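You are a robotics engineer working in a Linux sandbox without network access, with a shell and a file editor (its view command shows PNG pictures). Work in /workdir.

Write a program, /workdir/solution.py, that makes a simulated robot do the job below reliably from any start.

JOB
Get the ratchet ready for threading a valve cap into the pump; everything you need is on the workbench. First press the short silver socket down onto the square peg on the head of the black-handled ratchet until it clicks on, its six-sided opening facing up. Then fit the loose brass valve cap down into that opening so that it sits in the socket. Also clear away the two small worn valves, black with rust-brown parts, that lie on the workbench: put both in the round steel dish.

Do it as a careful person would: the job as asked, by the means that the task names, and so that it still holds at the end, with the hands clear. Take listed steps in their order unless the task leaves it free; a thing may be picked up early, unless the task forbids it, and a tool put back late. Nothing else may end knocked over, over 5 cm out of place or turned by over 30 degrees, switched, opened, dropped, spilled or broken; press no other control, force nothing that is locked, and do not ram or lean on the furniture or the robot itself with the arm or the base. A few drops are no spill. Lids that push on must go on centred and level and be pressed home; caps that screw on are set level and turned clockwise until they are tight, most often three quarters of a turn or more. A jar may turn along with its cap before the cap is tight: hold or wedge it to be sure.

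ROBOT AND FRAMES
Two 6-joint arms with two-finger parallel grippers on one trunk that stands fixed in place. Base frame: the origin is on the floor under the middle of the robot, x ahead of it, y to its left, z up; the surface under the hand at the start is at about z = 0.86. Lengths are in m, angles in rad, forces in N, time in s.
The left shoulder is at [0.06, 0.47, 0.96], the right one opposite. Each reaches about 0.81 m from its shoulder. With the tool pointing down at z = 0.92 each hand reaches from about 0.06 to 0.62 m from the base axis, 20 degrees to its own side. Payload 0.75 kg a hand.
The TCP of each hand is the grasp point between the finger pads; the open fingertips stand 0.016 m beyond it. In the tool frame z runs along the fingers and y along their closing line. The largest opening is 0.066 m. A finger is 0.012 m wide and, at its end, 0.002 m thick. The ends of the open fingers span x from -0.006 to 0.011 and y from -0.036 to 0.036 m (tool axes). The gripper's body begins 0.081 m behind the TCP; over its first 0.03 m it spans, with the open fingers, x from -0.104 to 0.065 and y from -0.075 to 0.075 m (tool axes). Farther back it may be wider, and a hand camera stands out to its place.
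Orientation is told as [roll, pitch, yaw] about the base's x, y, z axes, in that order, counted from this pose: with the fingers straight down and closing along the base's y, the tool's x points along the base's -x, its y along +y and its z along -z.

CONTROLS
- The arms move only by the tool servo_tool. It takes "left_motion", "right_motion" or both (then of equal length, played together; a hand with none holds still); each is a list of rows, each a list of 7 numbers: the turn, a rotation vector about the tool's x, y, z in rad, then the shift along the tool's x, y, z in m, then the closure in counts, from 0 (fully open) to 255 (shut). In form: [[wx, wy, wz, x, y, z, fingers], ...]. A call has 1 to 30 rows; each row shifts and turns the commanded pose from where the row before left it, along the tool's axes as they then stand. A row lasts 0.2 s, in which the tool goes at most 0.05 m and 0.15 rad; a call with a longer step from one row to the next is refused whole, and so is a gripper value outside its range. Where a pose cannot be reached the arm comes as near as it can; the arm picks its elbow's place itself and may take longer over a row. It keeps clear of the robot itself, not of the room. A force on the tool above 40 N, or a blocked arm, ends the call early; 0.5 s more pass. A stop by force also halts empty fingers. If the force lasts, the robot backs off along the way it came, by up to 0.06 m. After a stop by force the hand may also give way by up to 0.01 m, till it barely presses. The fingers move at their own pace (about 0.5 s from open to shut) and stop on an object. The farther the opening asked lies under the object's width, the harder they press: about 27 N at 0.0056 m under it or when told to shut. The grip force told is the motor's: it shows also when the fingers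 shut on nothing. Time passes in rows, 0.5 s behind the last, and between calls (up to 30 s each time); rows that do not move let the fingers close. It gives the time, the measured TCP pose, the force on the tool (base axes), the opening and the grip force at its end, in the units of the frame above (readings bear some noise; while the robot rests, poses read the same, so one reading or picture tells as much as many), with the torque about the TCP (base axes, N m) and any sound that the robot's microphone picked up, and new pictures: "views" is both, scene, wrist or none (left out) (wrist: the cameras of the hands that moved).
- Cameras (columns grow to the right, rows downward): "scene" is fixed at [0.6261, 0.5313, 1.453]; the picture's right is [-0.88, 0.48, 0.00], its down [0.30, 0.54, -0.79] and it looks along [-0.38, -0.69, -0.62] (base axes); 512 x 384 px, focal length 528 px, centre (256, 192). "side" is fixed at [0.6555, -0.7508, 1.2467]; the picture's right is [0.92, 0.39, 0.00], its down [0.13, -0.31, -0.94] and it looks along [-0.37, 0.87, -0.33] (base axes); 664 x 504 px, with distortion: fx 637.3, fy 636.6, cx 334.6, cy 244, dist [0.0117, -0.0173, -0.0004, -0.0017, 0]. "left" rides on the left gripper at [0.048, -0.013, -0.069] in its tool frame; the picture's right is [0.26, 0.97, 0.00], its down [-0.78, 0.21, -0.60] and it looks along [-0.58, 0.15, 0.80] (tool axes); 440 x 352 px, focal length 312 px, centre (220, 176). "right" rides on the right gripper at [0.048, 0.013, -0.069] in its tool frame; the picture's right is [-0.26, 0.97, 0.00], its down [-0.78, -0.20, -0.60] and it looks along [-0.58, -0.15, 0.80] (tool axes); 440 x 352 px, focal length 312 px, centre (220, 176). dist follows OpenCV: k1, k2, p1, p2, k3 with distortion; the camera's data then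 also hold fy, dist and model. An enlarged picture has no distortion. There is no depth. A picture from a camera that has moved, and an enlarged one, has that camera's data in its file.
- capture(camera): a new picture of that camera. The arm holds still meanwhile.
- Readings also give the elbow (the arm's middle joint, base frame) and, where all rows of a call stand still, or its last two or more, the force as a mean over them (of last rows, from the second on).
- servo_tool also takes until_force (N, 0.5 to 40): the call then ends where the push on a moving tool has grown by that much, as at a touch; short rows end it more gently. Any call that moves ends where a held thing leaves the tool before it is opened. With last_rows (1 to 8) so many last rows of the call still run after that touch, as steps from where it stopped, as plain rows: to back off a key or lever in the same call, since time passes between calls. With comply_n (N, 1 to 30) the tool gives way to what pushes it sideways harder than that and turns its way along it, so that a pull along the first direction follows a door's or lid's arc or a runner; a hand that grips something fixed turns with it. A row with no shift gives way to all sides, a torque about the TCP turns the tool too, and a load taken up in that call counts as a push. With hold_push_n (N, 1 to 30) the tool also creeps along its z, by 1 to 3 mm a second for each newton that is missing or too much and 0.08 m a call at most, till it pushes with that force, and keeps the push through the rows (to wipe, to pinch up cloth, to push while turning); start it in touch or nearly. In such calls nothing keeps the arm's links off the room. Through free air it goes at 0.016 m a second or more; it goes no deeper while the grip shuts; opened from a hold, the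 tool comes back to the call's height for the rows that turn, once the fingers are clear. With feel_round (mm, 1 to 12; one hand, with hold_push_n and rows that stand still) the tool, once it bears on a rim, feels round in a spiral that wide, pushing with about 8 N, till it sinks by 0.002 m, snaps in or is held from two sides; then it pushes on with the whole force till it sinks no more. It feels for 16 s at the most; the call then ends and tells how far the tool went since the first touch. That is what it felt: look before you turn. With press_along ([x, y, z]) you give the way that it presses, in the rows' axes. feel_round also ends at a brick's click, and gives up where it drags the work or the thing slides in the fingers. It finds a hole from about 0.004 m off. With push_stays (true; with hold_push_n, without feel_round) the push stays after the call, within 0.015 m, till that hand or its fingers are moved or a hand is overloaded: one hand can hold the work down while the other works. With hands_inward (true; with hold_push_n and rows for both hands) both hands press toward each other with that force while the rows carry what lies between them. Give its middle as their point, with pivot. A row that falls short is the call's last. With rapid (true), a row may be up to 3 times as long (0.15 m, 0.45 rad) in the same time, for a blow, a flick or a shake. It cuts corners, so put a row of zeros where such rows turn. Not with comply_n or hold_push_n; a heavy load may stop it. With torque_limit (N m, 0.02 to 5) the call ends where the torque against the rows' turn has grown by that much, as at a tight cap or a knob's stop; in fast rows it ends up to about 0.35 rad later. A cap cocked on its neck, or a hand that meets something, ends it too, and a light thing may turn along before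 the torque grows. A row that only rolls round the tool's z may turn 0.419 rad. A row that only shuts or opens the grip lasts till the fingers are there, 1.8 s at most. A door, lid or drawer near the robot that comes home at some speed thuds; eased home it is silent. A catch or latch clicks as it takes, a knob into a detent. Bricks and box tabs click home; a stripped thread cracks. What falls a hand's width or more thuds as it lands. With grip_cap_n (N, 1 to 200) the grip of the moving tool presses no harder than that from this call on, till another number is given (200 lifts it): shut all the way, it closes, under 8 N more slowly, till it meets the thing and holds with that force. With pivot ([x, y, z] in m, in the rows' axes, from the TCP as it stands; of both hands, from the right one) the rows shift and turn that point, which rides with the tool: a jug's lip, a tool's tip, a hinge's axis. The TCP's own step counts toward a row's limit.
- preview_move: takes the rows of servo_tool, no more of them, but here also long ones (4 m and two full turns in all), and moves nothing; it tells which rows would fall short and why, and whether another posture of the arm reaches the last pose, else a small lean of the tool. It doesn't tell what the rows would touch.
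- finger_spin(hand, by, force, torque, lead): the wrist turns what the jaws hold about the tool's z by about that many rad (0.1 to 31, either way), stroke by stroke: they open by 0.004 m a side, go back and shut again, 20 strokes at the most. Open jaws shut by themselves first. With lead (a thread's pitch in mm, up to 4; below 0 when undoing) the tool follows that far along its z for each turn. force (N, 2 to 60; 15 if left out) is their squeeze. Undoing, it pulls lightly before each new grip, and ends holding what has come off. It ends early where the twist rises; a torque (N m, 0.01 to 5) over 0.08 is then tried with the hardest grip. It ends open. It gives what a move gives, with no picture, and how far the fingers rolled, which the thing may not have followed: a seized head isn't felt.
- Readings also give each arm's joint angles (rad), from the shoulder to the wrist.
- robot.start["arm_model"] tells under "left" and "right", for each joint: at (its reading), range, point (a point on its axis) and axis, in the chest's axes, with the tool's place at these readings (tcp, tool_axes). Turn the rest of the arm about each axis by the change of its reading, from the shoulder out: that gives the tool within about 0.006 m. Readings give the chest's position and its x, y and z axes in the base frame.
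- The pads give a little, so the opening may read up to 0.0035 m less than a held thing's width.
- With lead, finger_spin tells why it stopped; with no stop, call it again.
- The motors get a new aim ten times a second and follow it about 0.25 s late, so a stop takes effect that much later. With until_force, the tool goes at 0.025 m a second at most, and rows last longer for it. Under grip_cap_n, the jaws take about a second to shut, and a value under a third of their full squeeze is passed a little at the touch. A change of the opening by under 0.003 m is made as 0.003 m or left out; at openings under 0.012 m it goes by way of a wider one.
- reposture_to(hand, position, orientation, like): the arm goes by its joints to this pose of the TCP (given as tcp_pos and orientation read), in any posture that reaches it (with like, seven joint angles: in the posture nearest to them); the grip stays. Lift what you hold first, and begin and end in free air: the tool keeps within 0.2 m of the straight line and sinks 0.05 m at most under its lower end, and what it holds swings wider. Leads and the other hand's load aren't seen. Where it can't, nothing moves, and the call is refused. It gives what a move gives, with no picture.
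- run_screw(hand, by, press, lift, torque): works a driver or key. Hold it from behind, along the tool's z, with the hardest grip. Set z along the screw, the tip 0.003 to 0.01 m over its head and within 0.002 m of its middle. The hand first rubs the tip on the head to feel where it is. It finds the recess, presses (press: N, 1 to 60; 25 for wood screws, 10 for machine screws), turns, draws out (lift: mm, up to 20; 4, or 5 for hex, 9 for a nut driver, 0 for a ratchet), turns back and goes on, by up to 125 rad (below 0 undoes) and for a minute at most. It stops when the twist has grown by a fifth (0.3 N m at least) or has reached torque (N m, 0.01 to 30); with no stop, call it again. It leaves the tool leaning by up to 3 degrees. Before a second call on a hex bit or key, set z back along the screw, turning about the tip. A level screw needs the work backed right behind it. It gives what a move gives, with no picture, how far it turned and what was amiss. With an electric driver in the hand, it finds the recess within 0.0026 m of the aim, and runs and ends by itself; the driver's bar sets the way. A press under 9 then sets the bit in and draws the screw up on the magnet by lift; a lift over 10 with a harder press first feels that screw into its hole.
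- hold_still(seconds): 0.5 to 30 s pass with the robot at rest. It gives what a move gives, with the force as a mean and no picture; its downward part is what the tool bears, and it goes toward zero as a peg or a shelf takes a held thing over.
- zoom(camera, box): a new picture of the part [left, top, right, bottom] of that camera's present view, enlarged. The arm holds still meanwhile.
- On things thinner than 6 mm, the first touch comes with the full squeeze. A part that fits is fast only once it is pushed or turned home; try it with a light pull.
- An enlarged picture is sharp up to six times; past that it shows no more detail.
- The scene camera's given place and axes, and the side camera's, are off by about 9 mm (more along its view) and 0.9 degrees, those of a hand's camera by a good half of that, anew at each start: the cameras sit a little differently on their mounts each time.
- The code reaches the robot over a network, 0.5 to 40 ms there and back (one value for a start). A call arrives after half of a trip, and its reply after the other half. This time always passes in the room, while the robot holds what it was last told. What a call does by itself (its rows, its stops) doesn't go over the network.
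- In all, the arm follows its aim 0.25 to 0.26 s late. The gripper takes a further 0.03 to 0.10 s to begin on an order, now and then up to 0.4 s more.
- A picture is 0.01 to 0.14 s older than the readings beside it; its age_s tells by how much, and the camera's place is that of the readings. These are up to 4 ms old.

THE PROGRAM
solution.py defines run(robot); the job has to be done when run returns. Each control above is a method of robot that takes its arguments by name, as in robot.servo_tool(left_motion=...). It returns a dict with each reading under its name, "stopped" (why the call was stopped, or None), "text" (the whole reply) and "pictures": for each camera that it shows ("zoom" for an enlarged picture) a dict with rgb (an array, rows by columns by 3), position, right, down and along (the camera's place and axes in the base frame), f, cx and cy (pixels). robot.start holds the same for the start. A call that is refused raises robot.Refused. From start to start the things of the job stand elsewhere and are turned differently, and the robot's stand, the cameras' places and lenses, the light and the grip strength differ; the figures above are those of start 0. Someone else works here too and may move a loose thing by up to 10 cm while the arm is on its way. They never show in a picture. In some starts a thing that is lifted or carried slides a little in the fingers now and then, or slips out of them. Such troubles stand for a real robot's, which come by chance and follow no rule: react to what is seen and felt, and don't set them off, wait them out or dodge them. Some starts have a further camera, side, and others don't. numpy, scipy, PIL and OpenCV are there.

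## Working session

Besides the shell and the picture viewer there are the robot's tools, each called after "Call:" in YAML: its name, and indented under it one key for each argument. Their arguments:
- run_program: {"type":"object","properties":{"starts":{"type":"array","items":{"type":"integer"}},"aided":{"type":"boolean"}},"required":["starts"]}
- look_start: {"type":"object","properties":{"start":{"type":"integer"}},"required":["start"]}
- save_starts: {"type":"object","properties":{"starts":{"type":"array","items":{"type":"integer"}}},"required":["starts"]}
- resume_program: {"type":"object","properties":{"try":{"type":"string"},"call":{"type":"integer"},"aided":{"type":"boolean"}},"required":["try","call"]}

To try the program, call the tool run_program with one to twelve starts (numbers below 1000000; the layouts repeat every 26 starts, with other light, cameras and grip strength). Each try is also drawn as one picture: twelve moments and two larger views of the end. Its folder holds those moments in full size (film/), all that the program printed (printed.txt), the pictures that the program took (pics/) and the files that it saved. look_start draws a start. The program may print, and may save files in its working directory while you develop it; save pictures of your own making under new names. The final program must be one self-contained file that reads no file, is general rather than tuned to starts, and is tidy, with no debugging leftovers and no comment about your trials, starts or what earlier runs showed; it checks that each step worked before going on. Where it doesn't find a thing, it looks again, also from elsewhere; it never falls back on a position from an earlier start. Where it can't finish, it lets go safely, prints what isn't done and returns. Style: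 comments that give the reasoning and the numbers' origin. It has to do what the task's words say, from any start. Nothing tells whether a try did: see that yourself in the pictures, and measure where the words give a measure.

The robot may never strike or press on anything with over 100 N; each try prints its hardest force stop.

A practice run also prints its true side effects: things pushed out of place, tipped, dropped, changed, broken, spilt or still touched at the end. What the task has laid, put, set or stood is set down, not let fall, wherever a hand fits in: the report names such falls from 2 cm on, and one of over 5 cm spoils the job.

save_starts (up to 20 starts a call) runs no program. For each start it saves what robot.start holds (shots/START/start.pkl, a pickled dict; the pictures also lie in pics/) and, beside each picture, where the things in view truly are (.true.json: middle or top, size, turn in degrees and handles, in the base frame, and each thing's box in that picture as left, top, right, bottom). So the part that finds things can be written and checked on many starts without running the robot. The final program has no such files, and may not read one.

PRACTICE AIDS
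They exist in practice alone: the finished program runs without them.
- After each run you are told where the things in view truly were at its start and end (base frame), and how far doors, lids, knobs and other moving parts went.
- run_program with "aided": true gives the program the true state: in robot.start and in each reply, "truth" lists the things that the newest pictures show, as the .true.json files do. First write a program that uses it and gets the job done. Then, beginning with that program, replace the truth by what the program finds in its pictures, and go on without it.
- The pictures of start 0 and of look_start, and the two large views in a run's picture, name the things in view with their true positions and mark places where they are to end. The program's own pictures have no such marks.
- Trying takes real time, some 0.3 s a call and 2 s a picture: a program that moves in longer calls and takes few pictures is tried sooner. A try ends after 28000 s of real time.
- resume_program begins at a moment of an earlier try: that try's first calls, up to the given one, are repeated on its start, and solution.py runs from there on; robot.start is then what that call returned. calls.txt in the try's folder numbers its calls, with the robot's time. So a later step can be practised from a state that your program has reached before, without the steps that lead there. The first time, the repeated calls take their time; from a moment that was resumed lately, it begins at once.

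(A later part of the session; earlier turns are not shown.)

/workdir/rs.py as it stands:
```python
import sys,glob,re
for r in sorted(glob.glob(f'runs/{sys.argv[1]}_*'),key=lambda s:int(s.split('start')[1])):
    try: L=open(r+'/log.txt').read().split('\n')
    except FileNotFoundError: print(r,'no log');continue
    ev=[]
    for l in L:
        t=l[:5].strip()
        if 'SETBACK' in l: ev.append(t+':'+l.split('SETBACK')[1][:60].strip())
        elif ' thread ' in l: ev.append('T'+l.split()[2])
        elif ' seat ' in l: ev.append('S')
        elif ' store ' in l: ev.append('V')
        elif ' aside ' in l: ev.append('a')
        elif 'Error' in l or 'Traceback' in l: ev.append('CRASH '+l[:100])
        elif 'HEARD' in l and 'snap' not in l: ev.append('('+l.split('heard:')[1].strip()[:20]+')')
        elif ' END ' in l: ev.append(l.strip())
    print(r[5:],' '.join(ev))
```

Call:
run_program:
  starts: [164,165,166,167,168,169,170,171,172,173]
  aided: true

```text
start 164: the program ran to its end; ended at 380 s after 362 calls; force stops 0; side effects: none; picture: runs/064_start164/film.png
truly, at the start (base frame, m): ratchet wrench drive middle [0.31, -0.008, 0.887], turned to -0.0 degrees (shut 0.0, open 360.0); brass valve cap middle [0.36, 0.13, 0.873], turned -162.0 degrees; wrench socket middle [0.278, 0.268, 0.876], turned -75.0 degrees; worn valve middle [0.472, -0.135, 0.869], turned 99.0 degrees; steel parts dish middle [0.417, -0.263, 0.881], turned 164.0 degrees; worn valve middle [0.324, -0.05, 0.869], turned 168.0 degrees; ratchet wrench reversing dial middle [0.31, -0.008, 0.863], turned to -0.0 degrees (shut 0.0, open 40.0); ratchet wrench middle [0.31, 0.103, 0.874], turned -90.0 degrees; coupler sleeve middle [0.568, 0.168,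 1.209], slid to -0.0 (shut 0.0, open 0.005); wheel middle [0.543, -0.134, 0.962], turned to -0.0 degrees (shut 0.0, open 360.0); off button middle [0.566, -0.162, 1.194], slid to -0.0 (shut 0.0, open 0.004); on button middle [0.566, -0.162, 1.214], slid to -0.0 (shut 0.0, open 0.004); relief valve middle [0.63, 0.011, 1.144], turned 0.0 degrees; pressure knob middle [0.639, 0.168, 1.279], turned to 0.0 degrees (shut 0.0, open 330.0); flat screwdriver middle [0.502, 0.417, 0.87], turned 1.0 degrees; warning tag middle [0.639, -0.306, 1.099], turned to -0.0 degrees (shut 0.0, open 80.0)
truly, at the end (base frame, m): ratchet wrench drive middle [0.314, -0.01, 0.887], turned to 5.9 degrees (shut 0.0, open 360.0); brass valve cap middle [0.316, -0.012, 0.91], turned -52.0 degrees; wrench socket middle [0.314, -0.01, 0.898], turned -167.0 degrees; worn valve middle [0.445, -0.258, 0.883], turned 148.0 degrees; steel parts dish middle [0.417, -0.263, 0.881], turned 165.0 degrees; worn valve middle [0.393, -0.26, 0.883], turned 78.0 degrees; ratchet wrench middle [0.312, 0.101, 0.874], turned -89.0 degrees; off button middle [0.566, -0.162, 1.194], slid to -0.0 (shut 0.0, open 0.004); on button middle [0.566, -0.162, 1.214], slid to -0.0 (shut 0.0, open 0.004); coupler sleeve middle [0.568, 0.168, 1.209], slid to -0.0 (shut 0.0, open 0.005); wheel middle [0.543, -0.134, 0.962], turned to -0.0 degrees (shut 0.0, open 360.0); warning tag middle [0.639, -0.306, 1.099], turned to -0.0 degrees (shut 0.0, open 80.0); ratchet wrench reversing dial middle [0.314, -0.01, 0.863], turned to -0.0 degrees (shut 0.0, open 40.0); pressure knob middle [0.639, 0.168, 1.279], turned to 0.0 degrees (shut 0.0, open 330.0)
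truly, parts that move: ratchet wrench drive turns from 0 (shut) to 360 (open) degrees: -0 at the start, -0.1 to 5.9 on the way, 5.9 at the end; ratchet wrench reversing dial turns from 0 (shut) to 40 (open) degrees: -0 at the start, -0 to 0.3 on the way, -0 at the end; coupler sleeve slides from 0 (shut) to 5 (open) mm: -0 at the start, -0 to -0 on the way, -0 at the end; wheel turns from 0 (shut) to 360 (open) degrees: -0 at the start, -0 to -0 on the way, -0 at the end; off button slides from 0 (shut) to 4 (open) mm: -0 at the start, -0 to -0 on the way, -0 at the end; on button slides from 0 (shut) to 4 (open) mm: -0 at the start, -0 to -0 on the way, -0 at the end; pressure knob turns from 0 (shut) to 330 (open) degrees: 0 at the start, 0 to 0 on the way, 0 at the end; warning tag turns from 0 (shut) to 80 (open) degrees: -0 at the start, -0 to -0 on the way, -0 at the end
Done: the socket has clicked on, the cap sits in it, and both valves are in the dish.

start 165: the program ran to its end; ended at 527 s after 470 calls; force stops 0; side effects: none; picture: runs/064_start165/film.png
truly, at the start (base frame, m): ratchet wrench drive middle [0.31, -0.008, 0.887], turned to -0.0 degrees (shut 0.0, open 360.0); brass valve cap middle [0.377, 0.239, 0.873], turned 103.0 degrees; wrench socket middle [0.444, 0.261, 0.876], turned -19.0 degrees; worn valve middle [0.351, -0.058, 0.869], turned 100.0 degrees; steel parts dish middle [0.363, -0.315, 0.881], turned 36.0 degrees; worn valve middle [0.352, 0.006, 0.869], turned 0.0 degrees; ratchet wrench reversing dial middle [0.31, -0.008, 0.863], turned to -0.0 degrees (shut 0.0, open 40.0); ratchet wrench middle [0.31, 0.103, 0.874], turned -90.0 degrees; coupler sleeve middle [0.568, 0.168, 1.209], slid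 to -0.0 (shut 0.0, open 0.005); wheel middle [0.543, -0.134, 0.962], turned to -0.0 degrees (shut 0.0, open 360.0); off button middle [0.566, -0.162, 1.194], slid to -0.0 (shut 0.0, open 0.004); on button middle [0.566, -0.162, 1.214], slid to -0.0 (shut 0.0, open 0.004); relief valve middle [0.63, 0.011, 1.144], turned 0.0 degrees; brass blanking plug middle [0.635, 0.033, 1.208], turned 0.0 degrees; pressure knob middle [0.639, 0.168, 1.279], turned to 0.0 degrees (shut 0.0, open 330.0); flat screwdriver middle [0.502, 0.417, 0.87], turned 1.0 degrees
truly, at the end (base frame, m): ratchet wrench drive middle [0.312, -0.009, 0.887], turned to 7.5 degrees (shut 0.0, open 360.0); brass valve cap middle [0.312, -0.011, 0.91], turned -19.0 degrees; wrench socket middle [0.312, -0.009, 0.898], turned -76.0 degrees; worn valve middle [0.397, -0.318, 0.883], turned 33.0 degrees; steel parts dish middle [0.363, -0.315, 0.881], turned 36.0 degrees; worn valve middle [0.344, -0.309, 0.883], turned 24.0 degrees; ratchet wrench middle [0.311, 0.102, 0.874], turned -89.0 degrees; off button middle [0.566, -0.162, 1.194], slid to -0.0 (shut 0.0, open 0.004); coupler sleeve middle [0.568, 0.168, 1.209], slid to -0.0 (shut 0.0, open 0.005); on button middle [0.566, -0.162, 1.214], slid to -0.0 (shut 0.0, open 0.004); flat screwdriver middle [0.502, 0.417, 0.87], turned 1.0 degrees; torque setting grip middle [0.399, 0.509, 0.874], turned to 0.0 degrees (shut 0.0, open 300.0); wheel middle [0.543, -0.134, 0.962], turned to -0.0 degrees (shut 0.0, open 360.0); warning tag middle [0.639, -0.306, 1.099], turned to -0.0 degrees (shut 0.0, open 80.0); ratchet wrench reversing dial middle [0.312, -0.009, 0.863], turned to 1.0 degrees (shut 0.0, open 40.0); long-nose pliers middle [0.403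, 0.587, 0.866], turned 8.0 degrees
truly, parts that move: ratchet wrench drive turns from 0 (shut) to 360 (open) degrees: -0 at the start, -0.1 to 7.5 on the way, 7.5 at the end; ratchet wrench reversing dial turns from 0 (shut) to 40 (open) degrees: -0 at the start, -0 to 1.7 on the way, 1 at the end; coupler sleeve slides from 0 (shut) to 5 (open) mm: -0 at the start, -0 to -0 on the way, -0 at the end; wheel turns from 0 (shut) to 360 (open) degrees: -0 at the start, -0 to -0 on the way, -0 at the end; off button slides from 0 (shut) to 4 (open) mm: -0 at the start, -0 to -0 on the way, -0 at the end; on button slides from 0 (shut) to 4 (open) mm: -0 at the start, -0 to -0 on the way, -0 at the end; pressure knob turns from 0 (shut) to 330 (open) degrees: 0 at the start, 0 to 0 on the way, 0 at the end; warning tag turns from 0 (shut) to 80 (open) degrees: -0 at the start, -0 to -0 on the way, -0 at the end
Looking again: the valve is not where it was.
Done: the socket has clicked on, the cap sits in it, and both valves are in the dish.

start 166: the program ran to its end; ended at 548 s after 490 calls; force stops 0; side effects: none; picture: runs/064_start166/film.png
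truly, at the start (base frame, m): ratchet wrench drive middle [0.36, -0.008, 0.887], turned to -0.0 degrees (shut 0.0, open 360.0); brass valve cap middle [0.462, 0.153, 0.873], turned -117.0 degrees; wrench socket middle [0.465, 0.257, 0.876], turned -17.0 degrees; worn valve middle [0.404, -0.031, 0.869], turned 98.0 degrees; steel parts dish middle [0.349, -0.284, 0.881], turned 73.0 degrees; worn valve middle [0.467, 0.111, 0.869], turned 93.0 degrees; ratchet wrench middle [0.36, 0.103, 0.874], turned -90.0 degrees; coupler sleeve middle [0.618, 0.168, 1.209], slid to -0.0 (shut 0.0, open 0.005); wheel middle [0.593, -0.134, 0.962], turned to -0.0 degrees (shut 0.0, open 360.0); off button middle [0.616, -0.162, 1.194], slid to -0.0 (shut 0.0, open 0.004); on button middle [0.616, -0.162, 1.214], slid to -0.0 (shut 0.0, open 0.004); flat screwdriver middle [0.552, 0.418, 0.87], turned 1.0 degrees; relief valve middle [0.68, 0.011, 1.144], turned 0.0 degrees; pressure knob middle [0.689, 0.168, 1.279], turned to 0.0 degrees (shut 0.0, open 330.0); brass blanking plug middle [0.685, 0.033, 1.208], turned 0.0 degrees; torque setting grip middle [0.448, 0.509, 0.874], turned to 0.0 degrees (shut 0.0, open 300.0)
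truly, at the end (base frame, m): ratchet wrench drive middle [0.365, -0.003, 0.887], turned to 0.6 degrees (shut 0.0, open 360.0); brass valve cap middle [0.363, -0.005, 0.91], turned -84.0 degrees; wrench socket middle [0.365, -0.003, 0.898], turned -83.0 degrees; worn valve middle [0.362, -0.261, 0.883], turned 39.0 degrees; steel parts dish middle [0.349, -0.284, 0.881], turned 73.0 degrees; worn valve middle [0.325, -0.274, 0.883], turned 143.0 degrees; ratchet wrench middle [0.362, 0.108, 0.874], turned -89.0 degrees; off button middle [0.616, -0.162, 1.194], slid to -0.0 (shut 0.0, open 0.004); coupler sleeve middle [0.618, 0.168, 1.209], slid to -0.0 (shut 0.0, open 0.005); on button middle [0.616, -0.162, 1.214], slid to -0.0 (shut 0.0, open 0.004); wheel middle [0.593, -0.134, 0.962], turned to -0.0 degrees (shut 0.0, open 360.0); warning tag middle [0.689, -0.305, 1.099], turned to -0.0 degrees (shut 0.0, open 80.0)
truly, parts that move: ratchet wrench drive turns from 0 (shut) to 360 (open) degrees: -0 at the start, -0.1 to 1.8 on the way, 0.6 at the end; coupler sleeve slides from 0 (shut) to 5 (open) mm: -0 at the start, -0 to -0 on the way, -0 at the end; wheel turns from 0 (shut) to 360 (open) degrees: -0 at the start, -0 to -0 on the way, -0 at the end; off button slides from 0 (shut) to 4 (open) mm: -0 at the start, -0 to -0 on the way, -0 at the end; on button slides from 0 (shut) to 4 (open) mm: -0 at the start, -0 to -0 on the way, -0 at the end; pressure knob turns from 0 (shut) to 330 (open) degrees: 0 at the start, 0 to 0 on the way, 0 at the end; torque setting grip turns from 0 (shut) to 300 (open) degrees: 0 at the start, 0 to 0 on the way, 0 at the end; warning tag turns from 0 (shut) to 80 (open) degrees: -0 at the start, -0 to -0 on the way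, -0 at the end
Looking again: the socket is not where it was.
Looking again: stopped in row 7 (left hand): the held thing left the tool; the commanded pose is now the measured one.
Done: the socket has clicked on, the cap sits in it, and both valves are in the dish.

start 167: the program ran to its end; ended at 396 s after 360 calls; force stops 0; side effects: none; picture: runs/064_start167/film.png
truly, at the start (base frame, m): ratchet wrench drive middle [0.31, -0.008, 0.887], turned to -0.0 degrees (shut 0.0, open 360.0); brass valve cap middle [0.376, 0.002, 0.873], turned -141.0 degrees; wrench socket middle [0.36, 0.286, 0.876], turned 54.0 degrees; worn valve middle [0.385, -0.06, 0.869], turned -68.0 degrees; steel parts dish middle [0.363, -0.256, 0.881], turned 23.0 degrees; worn valve middle [0.448, 0.052, 0.869], turned 144.0 degrees; ratchet wrench middle [0.31, 0.103, 0.874], turned -90.0 degrees; ratchet wrench reversing dial middle [0.31, -0.008, 0.863], turned to -0.0 degrees (shut 0.0, open 40.0); coupler sleeve middle [0.568, 0.168, 1.209], slid to -0.0 (shut 0.0, open 0.005); wheel middle [0.543, -0.134, 0.962], turned to -0.0 degrees (shut 0.0, open 360.0); off button middle [0.566, -0.162, 1.194], slid to -0.0 (shut 0.0, open 0.004); on button middle [0.566, -0.162, 1.214], slid to -0.0 (shut 0.0, open 0.004); flat screwdriver middle [0.502, 0.417, 0.87], turned 1.0 degrees; relief valve middle [0.63, 0.011, 1.144], turned 0.0 degrees; brass blanking plug middle [0.635, 0.033, 1.208], turned 0.0 degrees; pressure knob middle [0.639, 0.168, 1.279], turned to 0.0 degrees (shut 0.0, open 330.0)
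truly, at the end (base frame, m): ratchet wrench drive middle [0.31, -0.008, 0.887], turned to 2.3 degrees (shut 0.0, open 360.0); brass valve cap middle [0.31, -0.01, 0.91], turned -54.0 degrees; wrench socket middle [0.31, -0.008, 0.898], turned 8.0 degrees; worn valve middle [0.373, -0.232, 0.883], turned -90.0 degrees; steel parts dish middle [0.363, -0.256, 0.881], turned 23.0 degrees; worn valve middle [0.378, -0.269, 0.883], turned 87.0 degrees; ratchet wrench middle [0.31, 0.103, 0.874], turned -90.0 degrees; off button middle [0.566, -0.162, 1.194], slid to -0.0 (shut 0.0, open 0.004); coupler sleeve middle [0.568, 0.168, 1.209], slid to -0.0 (shut 0.0, open 0.005); on button middle [0.566, -0.162, 1.214], slid to -0.0 (shut 0.0, open 0.004); flat screwdriver middle [0.502, 0.417, 0.87], turned 1.0 degrees; wheel middle [0.543, -0.134, 0.962], turned to -0.0 degrees (shut 0.0, open 360.0); warning tag middle [0.639, -0.306, 1.099], turned to -0.0 degrees (shut 0.0, open 80.0); ratchet wrench reversing dial middle [0.31, -0.008, 0.863], turned to -0.0 degrees (shut 0.0, open 40.0); pressure knob middle [0.639, 0.168, 1.279], turned to 0.0 degrees (shut 0.0, open 330.0)
truly, parts that move: ratchet wrench drive turns from 0 (shut) to 360 (open) degrees: -0 at the start, -0.1 to 2.3 on the way, 2.3 at the end; ratchet wrench reversing dial turns from 0 (shut) to 40 (open) degrees: -0 at the start, -0 to 0.1 on the way, -0 at the end; coupler sleeve slides from 0 (shut) to 5 (open) mm: -0 at the start, -0 to -0 on the way, -0 at the end; wheel turns from 0 (shut) to 360 (open) degrees: -0 at the start, -0 to -0 on the way, -0 at the end; off button slides from 0 (shut) to 4 (open) mm: -0 at the start, -0 to -0 on the way, -0 at the end; on button slides from 0 (shut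) to 4 (open) mm: -0 at the start, -0 to -0 on the way, -0 at the end; pressure knob turns from 0 (shut) to 330 (open) degrees: 0 at the start, 0 to 0 on the way, 0 at the end; warning tag turns from 0 (shut) to 80 (open) degrees: -0 at the start, -0 to -0 on the way, -0 at the end
Done: the socket has clicked on, the cap sits in it, and both valves are in the dish.

start 168: the program ran to its end; ended at 371 s after 352 calls; force stops 0; side effects: none; picture: runs/064_start168/film.png
truly, at the start (base frame, m): ratchet wrench drive middle [0.31, -0.008, 0.887], turned to -0.0 degrees (shut 0.0, open 360.0); brass valve cap middle [0.385, 0.221, 0.873], turned -74.0 degrees; wrench socket middle [0.456, 0.062, 0.876], turned 134.0 degrees; worn valve middle [0.373, -0.088, 0.869], turned -151.0 degrees; steel parts dish middle [0.398, -0.243, 0.881], turned 163.0 degrees; worn valve middle [0.434, -0.048, 0.869], turned -35.0 degrees; ratchet wrench middle [0.31, 0.103, 0.874], turned -90.0 degrees; ratchet wrench reversing dial middle [0.31, -0.008, 0.863], turned to -0.0 degrees (shut 0.0, open 40.0); wheel middle [0.543, -0.134, 0.962], turned to -0.0 degrees (shut 0.0, open 360.0); off button middle [0.566, -0.162, 1.194], slid to -0.0 (shut 0.0, open 0.004); coupler sleeve middle [0.568, 0.168, 1.209], slid to -0.0 (shut 0.0, open 0.005); on button middle [0.566, -0.162, 1.214], slid to -0.0 (shut 0.0, open 0.004); relief valve middle [0.63, 0.011, 1.144], turned 0.0 degrees; brass blanking plug middle [0.635, 0.033, 1.208], turned 0.0 degrees; flat screwdriver middle [0.502, 0.418, 0.87], turned 1.0 degrees; warning tag middle [0.639, -0.305, 1.099], turned to -0.0 degrees (shut 0.0, open 80.0)
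truly, at the end (base frame, m): ratchet wrench drive middle [0.312, -0.009, 0.887], turned to -0.1 degrees (shut 0.0, open 360.0); brass valve cap middle [0.312, -0.01, 0.909], turned 155.0 degrees; wrench socket middle [0.312, -0.009, 0.898], turned 95.0 degrees; worn valve middle [0.413, -0.223, 0.883], turned -153.0 degrees; steel parts dish middle [0.398, -0.243, 0.881], turned 163.0 degrees; worn valve middle [0.388, -0.265, 0.883], turned 7.0 degrees; ratchet wrench middle [0.311, 0.102, 0.874], turned -90.0 degrees; coupler sleeve middle [0.568, 0.168, 1.209], slid to -0.0 (shut 0.0, open 0.005); off button middle [0.566, -0.162, 1.194], slid to -0.0 (shut 0.0, open 0.004); on button middle [0.566, -0.162, 1.214], slid to -0.0 (shut 0.0, open 0.004); flat screwdriver middle [0.502, 0.418, 0.87], turned 1.0 degrees; torque setting grip middle [0.398, 0.509, 0.874], turned to 0.0 degrees (shut 0.0, open 300.0); wheel middle [0.543, -0.134, 0.962], turned to -0.0 degrees (shut 0.0, open 360.0); warning tag middle [0.639, -0.305, 1.099], turned to -0.0 degrees (shut 0.0, open 80.0); ratchet wrench reversing dial middle [0.312, -0.009, 0.863], turned to 0.1 degrees (shut 0.0, open 40.0); long-nose pliers middle [0.403, 0.587, 0.866], turned 8.0 degrees
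truly, parts that move: ratchet wrench drive turns from 0 (shut) to 360 (open) degrees: -0 at the start, -0.1 to -0 on the way, -0.1 at the end; ratchet wrench reversing dial turns from 0 (shut) to 40 (open) degrees: -0 at the start, -0 to 0.1 on the way, 0.1 at the end; wheel turns from 0 (shut) to 360 (open) degrees: -0 at the start, -0 to -0 on the way, -0 at the end; off button slides from 0 (shut) to 4 (open) mm: -0 at the start, -0 to -0 on the way, -0 at the end; coupler sleeve slides from 0 (shut) to 5 (open) mm: -0 at the start, -0 to -0 on the way, -0 at the end; on button slides from 0 (shut) to 4 (open) mm: -0 at the start, -0 to -0 on the way, -0 at the end; warning tag turns from 0 (shut) to 80 (open) degrees: -0 at the start, -0 to -0 on the way, -0 at the end; torque setting grip turns from 0 (shut) to 300 (open) degrees: 0 at the start, 0 to 0 on the way, 0 at the end
Done: the socket has clicked on, the cap sits in it, and both valves are in the dish.

start 169: the program ran to its end; ended at 121 s after 100 calls; force stops 0; side effects: socket tipped; socket is still touched; picture: runs/064_start169/film.png
truly, at the start (base frame, m): ratchet wrench drive middle [0.36, -0.008, 0.887], turned to -0.0 degrees (shut 0.0, open 360.0); brass valve cap middle [0.527, 0.161, 0.873], turned -147.0 degrees; wrench socket middle [0.431, 0.244, 0.876], turned 149.0 degrees; worn valve middle [0.363, -0.077, 0.869], turned 117.0 degrees; steel parts dish middle [0.371, -0.21, 0.881], turned 102.0 degrees; worn valve middle [0.457, 0.126, 0.869], turned 106.0 degrees; ratchet wrench reversing dial middle [0.36, -0.008, 0.863], turned to -0.0 degrees (shut 0.0, open 40.0); ratchet wrench middle [0.36, 0.103, 0.874], turned -90.0 degrees; wheel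 middle [0.593, -0.134, 0.962], turned to -0.0 degrees (shut 0.0, open 360.0); coupler sleeve middle [0.618, 0.168, 1.209], slid to -0.0 (shut 0.0, open 0.005); off button middle [0.616, -0.162, 1.194], slid to -0.0 (shut 0.0, open 0.004); on button middle [0.616, -0.162, 1.214], slid to -0.0 (shut 0.0, open 0.004); flat screwdriver middle [0.552, 0.417, 0.87], turned 1.0 degrees; relief valve middle [0.68, 0.011, 1.144], turned 0.0 degrees; brass blanking plug middle [0.685, 0.033, 1.208], turned 0.0 degrees; torque setting grip middle [0.449, 0.509, 0.874], turned to 0.0 degrees (shut 0.0, open 300.0)
truly, at the end (base frame, m): ratchet wrench drive middle [0.36, -0.008, 0.887], turned to -0.0 degrees (shut 0.0, open 360.0); brass valve cap middle [0.527, 0.161, 0.873], turned -147.0 degrees; wrench socket middle [0.397, 0.24, 0.888], turned 46.0 degrees; worn valve middle [0.363, -0.077, 0.869], turned 117.0 degrees; steel parts dish middle [0.371, -0.21, 0.881], turned 102.0 degrees; worn valve middle [0.457, 0.126, 0.869], turned 106.0 degrees; ratchet wrench middle [0.36, 0.103, 0.874], turned -90.0 degrees; flat screwdriver middle [0.552, 0.417, 0.87], turned 1.0 degrees; ratchet wrench reversing dial middle [0.36, -0.008, 0.863], turned to -0.0 degrees (shut 0.0, open 40.0); torque setting grip middle [0.449, 0.509, 0.874], turned to 0.0 degrees (shut 0.0, open 300.0); long-nose pliers middle [0.453, 0.587, 0.866], turned 8.0 degrees; off button middle [0.616, -0.162, 1.194], slid to -0.0 (shut 0.0, open 0.004); on button middle [0.616, -0.162, 1.214], slid to -0.0 (shut 0.0, open 0.004); coupler sleeve middle [0.618, 0.168, 1.209], slid to -0.0 (shut 0.0, open 0.005); wheel middle [0.593, -0.134, 0.962], turned to -0.0 degrees (shut 0.0, open 360.0); warning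 tag middle [0.689, -0.306, 1.099], turned to -0.0 degrees (shut 0.0, open 80.0)
truly, parts that move: ratchet wrench drive turns from 0 (shut) to 360 (open) degrees: -0 at the start, -0 to -0 on the way, -0 at the end; ratchet wrench reversing dial turns from 0 (shut) to 40 (open) degrees: -0 at the start, -0 to -0 on the way, -0 at the end; wheel turns from 0 (shut) to 360 (open) degrees: -0 at the start, -0 to -0 on the way, -0 at the end; coupler sleeve slides from 0 (shut) to 5 (open) mm: -0 at the start, -0 to -0 on the way, -0 at the end; off button slides from 0 (shut) to 4 (open) mm: -0 at the start, -0 to -0 on the way, -0 at the end; on button slides from 0 (shut) to 4 (open) mm: -0 at the start, -0 to -0 on the way, -0 at the end; torque setting grip turns from 0 (shut) to 300 (open) degrees: 0 at the start, 0 to 0 on the way, 0 at the end; warning tag turns from 0 (shut) to 80 (open) degrees: -0 at the start, -0 to -0 on the way, -0 at the end
Looking again: stopped in row 3 (left hand): the held thing left the tool; the commanded pose is now the measured one.
CRASH

start 170: the program ran to its end; ended at 364 s after 347 calls; force stops 0; side effects: none; picture: runs/064_start170/film.png
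truly, at the start (base frame, m): ratchet wrench drive middle [0.36, -0.058, 0.887], turned to -0.0 degrees (shut 0.0, open 360.0); brass valve cap middle [0.406, 0.122, 0.873], turned -155.0 degrees; wrench socket middle [0.464, 0.228, 0.876], turned 162.0 degrees; worn valve middle [0.423, 0.002, 0.869], turned -144.0 degrees; steel parts dish middle [0.38, -0.317, 0.881], turned -41.0 degrees; worn valve middle [0.312, -0.059, 0.869], turned -55.0 degrees; ratchet wrench middle [0.36, 0.053, 0.874], turned -90.0 degrees; coupler sleeve middle [0.618, 0.118, 1.209], slid to -0.0 (shut 0.0, open 0.005); flat screwdriver middle [0.552, 0.368, 0.87], turned 1.0 degrees; off button middle [0.616, -0.212, 1.194], slid to -0.0 (shut 0.0, open 0.004); wheel middle [0.593, -0.184, 0.962], turned to -0.0 degrees (shut 0.0, open 360.0); on button middle [0.616, -0.212, 1.214], slid to -0.0 (shut 0.0, open 0.004); torque setting grip middle [0.448, 0.459, 0.874], turned to 0.0 degrees (shut 0.0, open 300.0); pressure knob middle [0.689, 0.118, 1.279], turned to 0.0 degrees (shut 0.0, open 330.0); brass blanking plug middle [0.685, -0.017, 1.208], turned 0.0 degrees
truly, at the end (base frame, m): ratchet wrench drive middle [0.361, -0.059, 0.887], turned to -0.1 degrees (shut 0.0, open 360.0); brass valve cap middle [0.36, -0.057, 0.91], turned -54.0 degrees; wrench socket middle [0.361, -0.059, 0.898], turned 7.0 degrees; worn valve middle [0.357, -0.314, 0.883], turned 131.0 degrees; steel parts dish middle [0.38, -0.317, 0.881], turned -41.0 degrees; worn valve middle [0.401, -0.311, 0.883], turned -113.0 degrees; ratchet wrench middle [0.361, 0.052, 0.874], turned -90.0 degrees; torque setting grip middle [0.448, 0.459, 0.874], turned to 0.0 degrees (shut 0.0, open 300.0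); flat screwdriver middle [0.552, 0.368, 0.87], turned 1.0 degrees; off button middle [0.616, -0.212, 1.194], slid to -0.0 (shut 0.0, open 0.004); on button middle [0.616, -0.212, 1.214], slid to -0.0 (shut 0.0, open 0.004); wheel middle [0.593, -0.184, 0.962], turned to -0.0 degrees (shut 0.0, open 360.0); coupler sleeve middle [0.618, 0.118, 1.209], slid to -0.0 (shut 0.0, open 0.005); warning tag middle [0.689, -0.355, 1.099], turned to -0.0 degrees (shut 0.0, open 80.0)
truly, parts that move: ratchet wrench drive turns from 0 (shut) to 360 (open) degrees: -0 at the start, -0.1 to 0.2 on the way, -0.1 at the end; coupler sleeve slides from 0 (shut) to 5 (open) mm: -0 at the start, -0 to -0 on the way, -0 at the end; off button slides from 0 (shut) to 4 (open) mm: -0 at the start, -0 to -0 on the way, -0 at the end; wheel turns from 0 (shut) to 360 (open) degrees: -0 at the start, -0 to -0 on the way, -0 at the end; on button slides from 0 (shut) to 4 (open) mm: -0 at the start, -0 to -0 on the way, -0 at the end; torque setting grip turns from 0 (shut) to 300 (open) degrees: 0 at the start, 0 to 0 on the way, 0 at the end; pressure knob turns from 0 (shut) to 330 (open) degrees: 0 at the start, 0 to 0 on the way, 0 at the end; warning tag turns from 0 (shut) to 80 (open) degrees: -0 at the start, -0 to -0 on the way, -0 at the end
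Done: the socket has clicked on, the cap sits in it, and both valves are in the dish.

start 171: the program ran to its end; ended at 495 s after 416 calls; force stops 1, the hardest at 40 N; side effects: none; picture: runs/064_start171/film.png
truly, at the start (base frame, m): ratchet wrench drive middle [0.31, -0.008, 0.887], turned to -0.0 degrees (shut 0.0, open 360.0); brass valve cap middle [0.428, -0.033, 0.873], turned 89.0 degrees; wrench socket middle [0.44, 0.198, 0.876], turned 20.0 degrees; worn valve middle [0.47, -0.029, 0.869], turned -70.0 degrees; steel parts dish middle [0.314, -0.249, 0.881], turned -13.0 degrees; worn valve middle [0.357, 0.053, 0.869], turned -74.0 degrees; ratchet wrench middle [0.31, 0.103, 0.874], turned -90.0 degrees; ratchet wrench reversing dial middle [0.31, -0.008, 0.863], turned to -0.0 degrees (shut 0.0, open 40.0); wheel middle [0.543, -0.134, 0.962], turned to -0.0 degrees (shut 0.0, open 360.0); off button middle [0.566, -0.162, 1.194], slid to -0.0 (shut 0.0, open 0.004); on button middle [0.566, -0.162, 1.214], slid to -0.0 (shut 0.0, open 0.004); coupler sleeve middle [0.568, 0.168, 1.209], slid to -0.0 (shut 0.0, open 0.005); brass blanking plug middle [0.635, 0.033, 1.208], turned 0.0 degrees; warning tag middle [0.639, -0.306, 1.099], turned to -0.0 degrees (shut 0.0, open 80.0); pressure knob middle [0.639, 0.168, 1.279], turned to 0.0 degrees (shut 0.0, open 330.0); flat screwdriver middle [0.502, 0.417, 0.87], turned 1.0 degrees
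truly, at the end (base frame, m): ratchet wrench drive middle [0.316, -0.008, 0.887], turned to 0.5 degrees (shut 0.0, open 360.0); brass valve cap middle [0.318, -0.006, 0.91], turned 123.0 degrees; wrench socket middle [0.316, -0.008, 0.898], turned 8.0 degrees; worn valve middle [0.331, -0.22, 0.883], turned -59.0 degrees; steel parts dish middle [0.314, -0.249, 0.881], turned -13.0 degrees; worn valve middle [0.303, -0.262, 0.883], turned -103.0 degrees; ratchet wrench middle [0.313, 0.103, 0.874], turned -88.0 degrees; coupler sleeve middle [0.568, 0.168, 1.209], slid to -0.0 (shut 0.0, open 0.005); off button middle [0.566, -0.162, 1.194], slid to -0.0 (shut 0.0, open 0.004); on button middle [0.566, -0.162, 1.214], slid to -0.0 (shut 0.0, open 0.004); flat screwdriver middle [0.502, 0.417, 0.87], turned 1.0 degrees; wheel middle [0.543, -0.134, 0.962], turned to -0.0 degrees (shut 0.0, open 360.0); torque setting grip middle [0.399, 0.509, 0.874], turned to 0.0 degrees (shut 0.0, open 300.0); warning tag middle [0.639, -0.306, 1.099], turned to -0.0 degrees (shut 0.0, open 80.0); ratchet wrench reversing dial middle [0.316, -0.008, 0.863], turned to 0.0 degrees (shut 0.0, open 40.0); long-nose pliers middle [0.403, 0.587, 0.866], turned 8.0 degrees
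truly, parts that move: ratchet wrench drive turns from 0 (shut) to 360 (open) degrees: -0 at the start, -0 to 1.7 on the way, 0.5 at the end; ratchet wrench reversing dial turns from 0 (shut) to 40 (open) degrees: -0 at the start, -0 to 0.3 on the way, 0 at the end; wheel turns from 0 (shut) to 360 (open) degrees: -0 at the start, -0 to -0 on the way, -0 at the end; off button slides from 0 (shut) to 4 (open) mm: -0 at the start, -0 to -0 on the way, -0 at the end; on button slides from 0 (shut) to 4 (open) mm: -0 at the start, -0 to -0 on the way, -0 at the end; coupler sleeve slides from 0 (shut) to 5 (open) mm: -0 at the start, -0 to -0 on the way, -0 at the end; warning tag turns from 0 (shut) to 80 (open) degrees: -0 at the start, -0 to -0 on the way, -0 at the end; pressure knob turns from 0 (shut) to 330 (open) degrees: 0 at the start, 0 to 0 on the way, 0 at the end
Looking again: stopped in row 6 (right hand): the force on the tool passed its limit at 40 N (the readings are from after the stop); the commanded pose is now the measured one.
Done: the socket has clicked on, the cap sits in it, and both valves are in the dish.

start 172: the program ran to its end; ended at 674 s after 637 calls; force stops 0; side effects: none; picture: runs/064_start172/film.png
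truly, at the start (base frame, m): ratchet wrench drive middle [0.31, -0.008, 0.887], turned to -0.0 degrees (shut 0.0, open 360.0); brass valve cap middle [0.399, 0.227, 0.873], turned 101.0 degrees; wrench socket middle [0.442, 0.043, 0.876], turned 62.0 degrees; worn valve middle [0.304, -0.082, 0.869], turned 170.0 degrees; steel parts dish middle [0.426, -0.219, 0.881], turned -5.0 degrees; worn valve middle [0.362, 0.006, 0.869], turned 140.0 degrees; ratchet wrench middle [0.31, 0.103, 0.874], turned -90.0 degrees; ratchet wrench reversing dial middle [0.31, -0.008, 0.863], turned to -0.0 degrees (shut 0.0, open 40.0); wheel middle [0.543, -0.134, 0.962], turned to -0.0 degrees (shut 0.0, open 360.0); off button middle [0.566, -0.162, 1.194], slid to -0.0 (shut 0.0, open 0.004); on button middle [0.566, -0.162, 1.214], slid to -0.0 (shut 0.0, open 0.004); coupler sleeve middle [0.568, 0.168, 1.209], slid to -0.0 (shut 0.0, open 0.005); relief valve middle [0.63, 0.011, 1.144], turned 0.0 degrees; brass blanking plug middle [0.635, 0.033, 1.208], turned 0.0 degrees; pressure knob middle [0.639, 0.168, 1.279], turned to 0.0 degrees (shut 0.0, open 330.0); flat screwdriver middle [0.502, 0.418, 0.87], turned 1.0 degrees
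truly, at the end (base frame, m): ratchet wrench drive middle [0.295, -0.029, 0.887], turned to -0.1 degrees (shut 0.0, open 360.0); brass valve cap middle [0.295, -0.028, 0.91], turned -179.0 degrees; wrench socket middle [0.295, -0.029, 0.898], turned 1.0 degrees; worn valve middle [0.44, -0.196, 0.883], turned 148.0 degrees; steel parts dish middle [0.426, -0.219, 0.881], turned -5.0 degrees; worn valve middle [0.41, -0.239, 0.883], turned 167.0 degrees; ratchet wrench middle [0.303, 0.081, 0.874], turned -95.0 degrees; off button middle [0.566, -0.162, 1.194], slid to -0.0 (shut 0.0, open 0.004); coupler sleeve middle [0.568, 0.168, 1.209], slid to -0.0 (shut 0.0, open 0.005); on button middle [0.566, -0.162, 1.214], slid to -0.0 (shut 0.0, open 0.004); flat screwdriver middle [0.502, 0.418, 0.87], turned 1.0 degrees; wheel middle [0.543, -0.134, 0.962], turned to -0.0 degrees (shut 0.0, open 360.0); torque setting grip middle [0.398, 0.509, 0.874], turned to 0.0 degrees (shut 0.0, open 300.0); ratchet wrench reversing dial middle [0.295, -0.029, 0.863], turned to 0.1 degrees (shut 0.0, open 40.0); pressure knob middle [0.639, 0.168, 1.279], turned to 0.0 degrees (shut 0.0, open 330.0); long-nose pliers middle [0.403, 0.587, 0.866], turned 8.0 degrees
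truly, parts that move: ratchet wrench drive turns from 0 (shut) to 360 (open) degrees: -0 at the start, -0.1 to 0.1 on the way, -0.1 at the end; ratchet wrench reversing dial turns from 0 (shut) to 40 (open) degrees: -0 at the start, -0 to 0.3 on the way, 0.1 at the end; wheel turns from 0 (shut) to 360 (open) degrees: -0 at the start, -0 to -0 on the way, -0 at the end; off button slides from 0 (shut) to 4 (open) mm: -0 at the start, -0 to -0 on the way, -0 at the end; on button slides from 0 (shut) to 4 (open) mm: -0 at the start, -0 to -0 on the way, -0 at the end; coupler sleeve slides from 0 (shut) to 5 (open) mm: -0 at the start, -0 to -0 on the way, -0 at the end; pressure knob turns from 0 (shut) to 330 (open) degrees: 0 at the start, 0 to 0 on the way, 0 at the end; torque setting grip turns from 0 (shut) to 300 (open) degrees: 0 at the start, 0 to 0 on the way, 0 at the end
Looking again: the cap is not where it was.
Looking again: stopped in row 1 (left hand): the held thing left the tool; the commanded pose is now the measured one.
Looking again: stopped in row 1 (left hand): the held thing left the tool; the commanded pose is now the measured one.
Done: the socket has clicked on, the cap sits in it, and both valves are in the dish.

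start 173: the program ran to its end; ended at 466 s after 441 calls; force stops 0; side effects: none; picture: runs/064_start173/film.png
truly, at the start (base frame, m): ratchet wrench drive middle [0.31, 0.042, 0.887], turned to -0.0 degrees (shut 0.0, open 360.0); brass valve cap middle [0.451, 0.26, 0.873], turned -89.0 degrees; wrench socket middle [0.403, 0.342, 0.876], turned 80.0 degrees; worn valve middle [0.36, 0.088, 0.869], turned -22.0 degrees; steel parts dish middle [0.436, -0.154, 0.881], turned 142.0 degrees; worn valve middle [0.456, 0.126, 0.869], turned 38.0 degrees; ratchet wrench middle [0.31, 0.153, 0.874], turned -90.0 degrees; pressure knob middle [0.639, 0.218, 1.279], turned to 0.0 degrees (shut 0.0, open 330.0); flat screwdriver middle [0.502, 0.468, 0.87], turned 1.0 degrees; ratchet wrench reversing dial middle [0.31, 0.042, 0.863], turned to -0.0 degrees (shut 0.0, open 40.0); brass blanking plug middle [0.635, 0.083, 1.208], turned 0.0 degrees; relief valve middle [0.63, 0.061, 1.144], turned 0.0 degrees; warning tag middle [0.639, -0.255, 1.099], turned to -0.0 degrees (shut 0.0, open 80.0); torque setting grip middle [0.398, 0.559, 0.874], turned to 0.0 degrees (shut 0.0, open 300.0); off button middle [0.566, -0.112, 1.194], slid to -0.0 (shut 0.0, open 0.004); on button middle [0.566, -0.112, 1.214], slid to -0.0 (shut 0.0, open 0.004)
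truly, at the end (base frame, m): ratchet wrench drive middle [0.312, 0.041, 0.887], turned to 3.6 degrees (shut 0.0, open 360.0); brass valve cap middle [0.312, 0.039, 0.91], turned -50.0 degrees; wrench socket middle [0.312, 0.041, 0.898], turned 10.0 degrees; worn valve middle [0.426, -0.131, 0.883], turned 38.0 degrees; steel parts dish middle [0.436, -0.154, 0.881], turned 142.0 degrees; worn valve middle [0.424, -0.171, 0.883], turned 53.0 degrees; ratchet wrench middle [0.311, 0.152, 0.874], turned -90.0 degrees; coupler sleeve middle [0.568, 0.218, 1.209], slid to -0.0 (shut 0.0, open 0.005); off button middle [0.566, -0.112, 1.194], slid to -0.0 (shut 0.0, open 0.004); on button middle [0.566, -0.112, 1.214], slid to -0.0 (shut 0.0, open 0.004); ratchet wrench reversing dial middle [0.312, 0.041, 0.863], turned to 0.2 degrees (shut 0.0, open 40.0); flat screwdriver middle [0.502, 0.468, 0.87], turned 1.0 degrees; warning tag middle [0.639, -0.255, 1.099], turned to -0.0 degrees (shut 0.0, open 80.0); wheel middle [0.543, -0.084, 0.962], turned to -0.0 degrees (shut 0.0, open 360.0); torque setting grip middle [0.398, 0.559, 0.874], turned to 0.0 degrees (shut 0.0, open 300.0); pressure knob middle [0.639, 0.218, 1.279], turned to 0.0 degrees (shut 0.0, open 330.0)
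truly, parts that move: ratchet wrench drive turns from 0 (shut) to 360 (open) degrees: -0 at the start, -0 to 3.6 on the way, 3.6 at the end; pressure knob turns from 0 (shut) to 330 (open) degrees: 0 at the start, 0 to 0 on the way, 0 at the end; ratchet wrench reversing dial turns from 0 (shut) to 40 (open) degrees: -0 at the start, -0 to 0.2 on the way, 0.2 at the end; warning tag turns from 0 (shut) to 80 (open) degrees: -0 at the start, -0 to -0 on the way, -0 at the end; torque setting grip turns from 0 (shut) to 300 (open) degrees: 0 at the start, 0 to 0 on the way, 0 at the end; off button slides from 0 (shut) to 4 (open) mm: -0 at the start, -0 to -0 on the way, -0 at the end; on button slides from 0 (shut) to 4 (open) mm: -0 at the start, -0 to -0 on the way, -0 at the end; wheel turns from 0 (shut) to 360 (open) degrees: -0 at the start, -0 to -0 on the way, -0 at the end
Done: the socket has clicked on, the cap sits in it, and both valves are in the dish.
```

```bash
cd /workdir && python3 rs.py 064 | cut -c1-260; tail -12 runs/064_start169/log.txt | cut -c1-160; echo; grep -B8 -A1 "passed its limit" runs/064_start171/log.txt | sed -E 's/ +/ /g' | cut -c1-170; echo; grep -vE "locate|notice|identify|PL|move|calib|inspect|survey" runs/064_start172/log.txt | awk '$1>200 && $1<560' | sed -E 's/ +/ /g' | cut -c1-150
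```

```text
064_start164 106:TIPPED socket a T0 S V V V V 380 END cpu 26
064_start165 T0 T1 209:TIPPED cap a a S V V 438:the valve is not where it was V V 527 END cpu 34
064_start166 60:the socket is not where it was T0 236:TIPPED cap a S 309:stopped in row 7 (left hand): the held thing left the tool; S V V a V V 548 END cpu 39
064_start167 T0 203:TIPPED cap a S V V V V 396 END cpu 23
064_start168 T0 185:TIPPED cap a S V V V V 370 END cpu 27
064_start169 63:stopped in row 3 (left hand): the held thing left the tool; CRASH   119 Traceback (most recent call last): CRASH AttributeError: 'NoneType' object has no attribute 'goal' 119 END cpu 14
064_start170 T0 168:TIPPED cap a S V V V V 364 END cpu 22
064_start171 T0 205:TIPPED cap 227:stopped in row 6 (right hand): the force on the tool passed a S V V V V 495 END cpu 34
064_start172 T0 127:the cap is not where it was 244:TIPPED cap a S 311:stopped in row 1 (left hand): the held thing left the tool; a a S 464:stopped in row 1 (left hand): the held thing left the tool; S S V V V V 674 END cpu 46
064_start173 T0 189:TIPPED cap a S a V V a V V 466 END cpu 30
  File "solution.py", line 1678, in prepare_ratchet
    self.mount_socket()
    ~~~~~~~~~~~~~~~~~^^
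  File "solution.py", line 1937, in f
    scramble(job,kind,rng);TIPS['done']=1
    ~~~~~~~~^^^^^^^^^^^^^^
  File "solution.py", line 1924, in scramble
    log('TIP',way_text(way),brief(way.goal))
                                  ^^^^^^^^
AttributeError: 'NoneType' object has no attribute 'goal'

  119 END cpu 14

 205 SETBACK TIPPED cap
 205 inspect [330. -80. 860.] [right yaw 60 lean 17 cost 0.0]
 214 notice cap(340,-77,0 t0 y0 s0.96) valve(370,71,0 t0 y0 s0.50) cap(467,-28,0 t0 y0 s0.30) socket(351,57,0 t0 y0 s0.11)
 214 #51 identify cap(329,-73,12 t78 y57 s0.59) d [-11.1 4.9 12.3] | off true [2. 9. 5.] tilt 78
 214 #52 locate cap(329,-73,13 t79 y59 s0.63) d [-0.4 -0.2 0.3] | off true [1. 9. 5.] tilt 78
 214 fetch cap(329,-73,13 t79 y59 s0.63) direct None best [right yaw -14 lean -28 cost 14.4]
 225 #53 locate cap(329,-76,7 t78 y57 s0.61) d [ 0.3 -2.8 -5.5] | off true [ 2. 6. -0.] tilt 78
 225 #54 locate cap(329,-76,7 t78 y57 s0.63) d [ 0. -0. -0.1] | off true [ 2. 6. -0.] tilt 78
 227 SETBACK stopped in row 6 (right hand): the force on the tool passed its limit at 40 N (the readings are from after the stop); the commanded pose is now the measured 
 243 calib left [ 11.6 2.1 -11.4] 0.69

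 204 set down [ -1.4 -2.1 -11.9]
 229 opening 0.024
 231 #67 load cap(458,287,11 t72 y149 s0.58) d [-0.6 -0.6 -0.2] | off true [-5. -2. -5.] tilt 77
 231 TIP [left yaw -78 lean 22 cost 1.1] cap(473,248,9 t79 y173 s0.58)
 236 #68 load cap(472,249,27 t79 y172 s0.59) d [-0.3 0.2 0.3] | off true [-6. -5. -6.] tilt 83
 242 set down [-0.3 0.4 -6.5]
 244 SETBACK TIPPED cap
 250 fetch cap(482,250,5 t73 y165 s0.62) direct None best [left yaw -75 lean 38 cost 10.5]
 269 opening 0.0243
 272 #77 load cap(468,242,10 t75 y166 s0.62) d [-1.4 0.9 2.9] | off true [-11. -10. -6.] tilt 77
 272 aside [left yaw -30 lean -34 cost 3.8] cap(390,299,1 t5 y175 s0.62)
 280 #78 load cap(394,300,18 t5 y175 s0.66) d [-0.1 -0.3 0.2] | off true [ 6. 2. -1.] tilt 8
 286 set down [ 2.8 -1.7 -2.5]
 293 fetch cap(389,299,-1 t6 y-6 s0.69) direct [left yaw -6 lean 15 cost 0.2] best [left yaw -6 lean 15 cost 0.2]
 307 opening 0.0213
 309 #85 load cap(393,296,13 t5 y-7 s0.60) d [ 0.7 -0.4 0.4] | off true [ 6. -2. 2.] tilt 1
 309 seat [left yaw -52 lean 15 cost 0.0]
 309 vantage [32.3 56.4 25. ] 0.58
 311 SETBACK stopped in row 1 (left hand): the held thing left the tool; the commanded pose is now the measured one
 352 fetch cap(421,289,29 t176 y-41 s0.70) direct None best [left yaw -101 lean 48 cost 28.4]
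 376 opening 0.021
 379 #104 load cap(386,275,27 t177 y-39 s0.73) d [-0.9 -2.6 1.2] | off true [-15. -4. -8.] tilt 179
 379 aside [left yaw -60 lean -39 cost 22.3] cap(396,269,13 t93 y25 s0.73)
 387 #105 load cap(394,270,29 t87 y29 s0.64) d [-0.5 1.3 -2.3] | off true [ 7. -2. -0.] tilt 91
 392 set down [1.5 0.3 0.9]
 401 fetch cap(392,284,0 t74 y170 s0.68) direct None best [left yaw -70 lean 38 cost 20.3]
 418 opening 0.024
 420 #114 load cap(379,259,12 t76 y171 s0.63) d [-0.6 2.5 2.1] | off true [-12. -8. -6.] tilt 78
 420 aside [left yaw -30 lean -39 cost 3.7] cap(370,300,0 t2 y177 s0.63)
 429 #115 load cap(366,305,15 t12 y-179 s0.58) d [-3.3 3.6 -2.9] | off true [ 4. 4. -6.] tilt 3
 436 set down [ 0.5 -0.2 -6.5]
 446 fetch cap(382,303,6 t5 y-6 s0.73) direct [left yaw -6 lean 15 cost 0.2] best [left yaw -6 lean 15 cost 0.2]
 461 opening 0.0216
 463 #124 load cap(367,293,2 t5 y-9 s0.68) d [ -5.1 -0.5 -14.3] | off true [ 6. -0. 2.] tilt 0
 463 seat [left yaw -50 lean 15 cost 0.0]
 463 vantage [15.1 51.9 25. ] 0.56
 464 SETBACK stopped in row 1 (left hand): the held thing left the tool; the commanded pose is now the measured one
 505 fetch cap(362,295,-2 t6 y51 s0.68) direct [left yaw -9 lean 15 cost 0.2] best [left yaw -9 lean 15 cost 0.2]
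 519 opening 0.0213
 521 #141 load cap(365,290,12 t3 y51 s0.61) d [ 1. -1.8 -0.1] | off true [ 6. -2. 2.] tilt 1
 521 seat [left yaw -53 lean 15 cost 0.0]
 521 vantage [32.9 56.1 25. ] 0.58
 526 #142 load cap(344,58,81 t2 y8 s0.60) d [-0.8 0.8 -0.2] | off true [ 4. -4. -2.] tilt 5
 526 vantage [21.4 13. 12. ] 0.83
 530 #145 load cap(339,4,50 t2 y7 s0.60) d [-0.1 -0.1 0.4] | off true [ 4. -4. -1.] tilt 4
 530 vantage [ -9.2 -23.2 12. ] 0.83
 533 #148 load cap(313,-28,51 t4 y7 s0.56) d [-0. -0.1 -0.3] | off true [ 4. -5. -1.] tilt 4
 535 #151 load cap(319,-10,55 t4 y1 s0.60) d [ 0.1 0. -0. ] | off true [ 3. -4. -1.] tilt 3
 535 #152 trim socket(319,-12,17 t3 y2 s0.21) d [ 2.2 -1.1 2.9] | off true [23. 16. -5.] tilt 0
 539 hover -0.7 -2.0 3.6 | true -11 22 -4 tilt 3 yaw 6 ERR socket (11.7 -23.4 11.6) (9.5 -24.4 4.6) (4.4 -23.2 16.7) (10.6 -23.9 8.1) final (10.6 -23.
 544 down 0.2 -2.5 -9.1 | true -10 22 -16 tilt 4 yaw 6
 547 #153 load cap(312,-12,55 t3 y2 s0.60) d [-0.1 0.1 0.2] | off true [ 4. -4. -1.] tilt 4
 547 seat [left yaw -59 lean 14 cost 0.0]
 547 vantage [28.2 40.3 25. ] 0.59
 551 #154 load cap(344,31,69 t3 y2 s0.59) d [ 0.1 -0.2 -0.2] | off true [ 4. -4. -2.] tilt 3
 551 vantage [22.6 10.7 12. ] 0.83
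 554 #157 load cap(318,-15,57 t4 y2 s0.59) d [-0.2 0.1 -0.1] | off true [ 3. -4. -1.] tilt 3
 554 vantage [-11.6 -22.1 12. ] 0.83
 557 #160 load cap(284,-48,56 t4 y2 s0.59) d [0.3 0.1 0.2] | off true [ 4. -5. -1.] tilt 3
 559 #163 load cap(302,-34,64 t7 y-3 s0.63) d [-0. -0.3 -0.1] | off true [ 4. -5. -1.] tilt 1
 559 #164 trim socket(303,-32,22 t6 y-4 s0.64) d [0.8 0.1 0.7] | off true [ 7. -4. -0.] tilt 0
```

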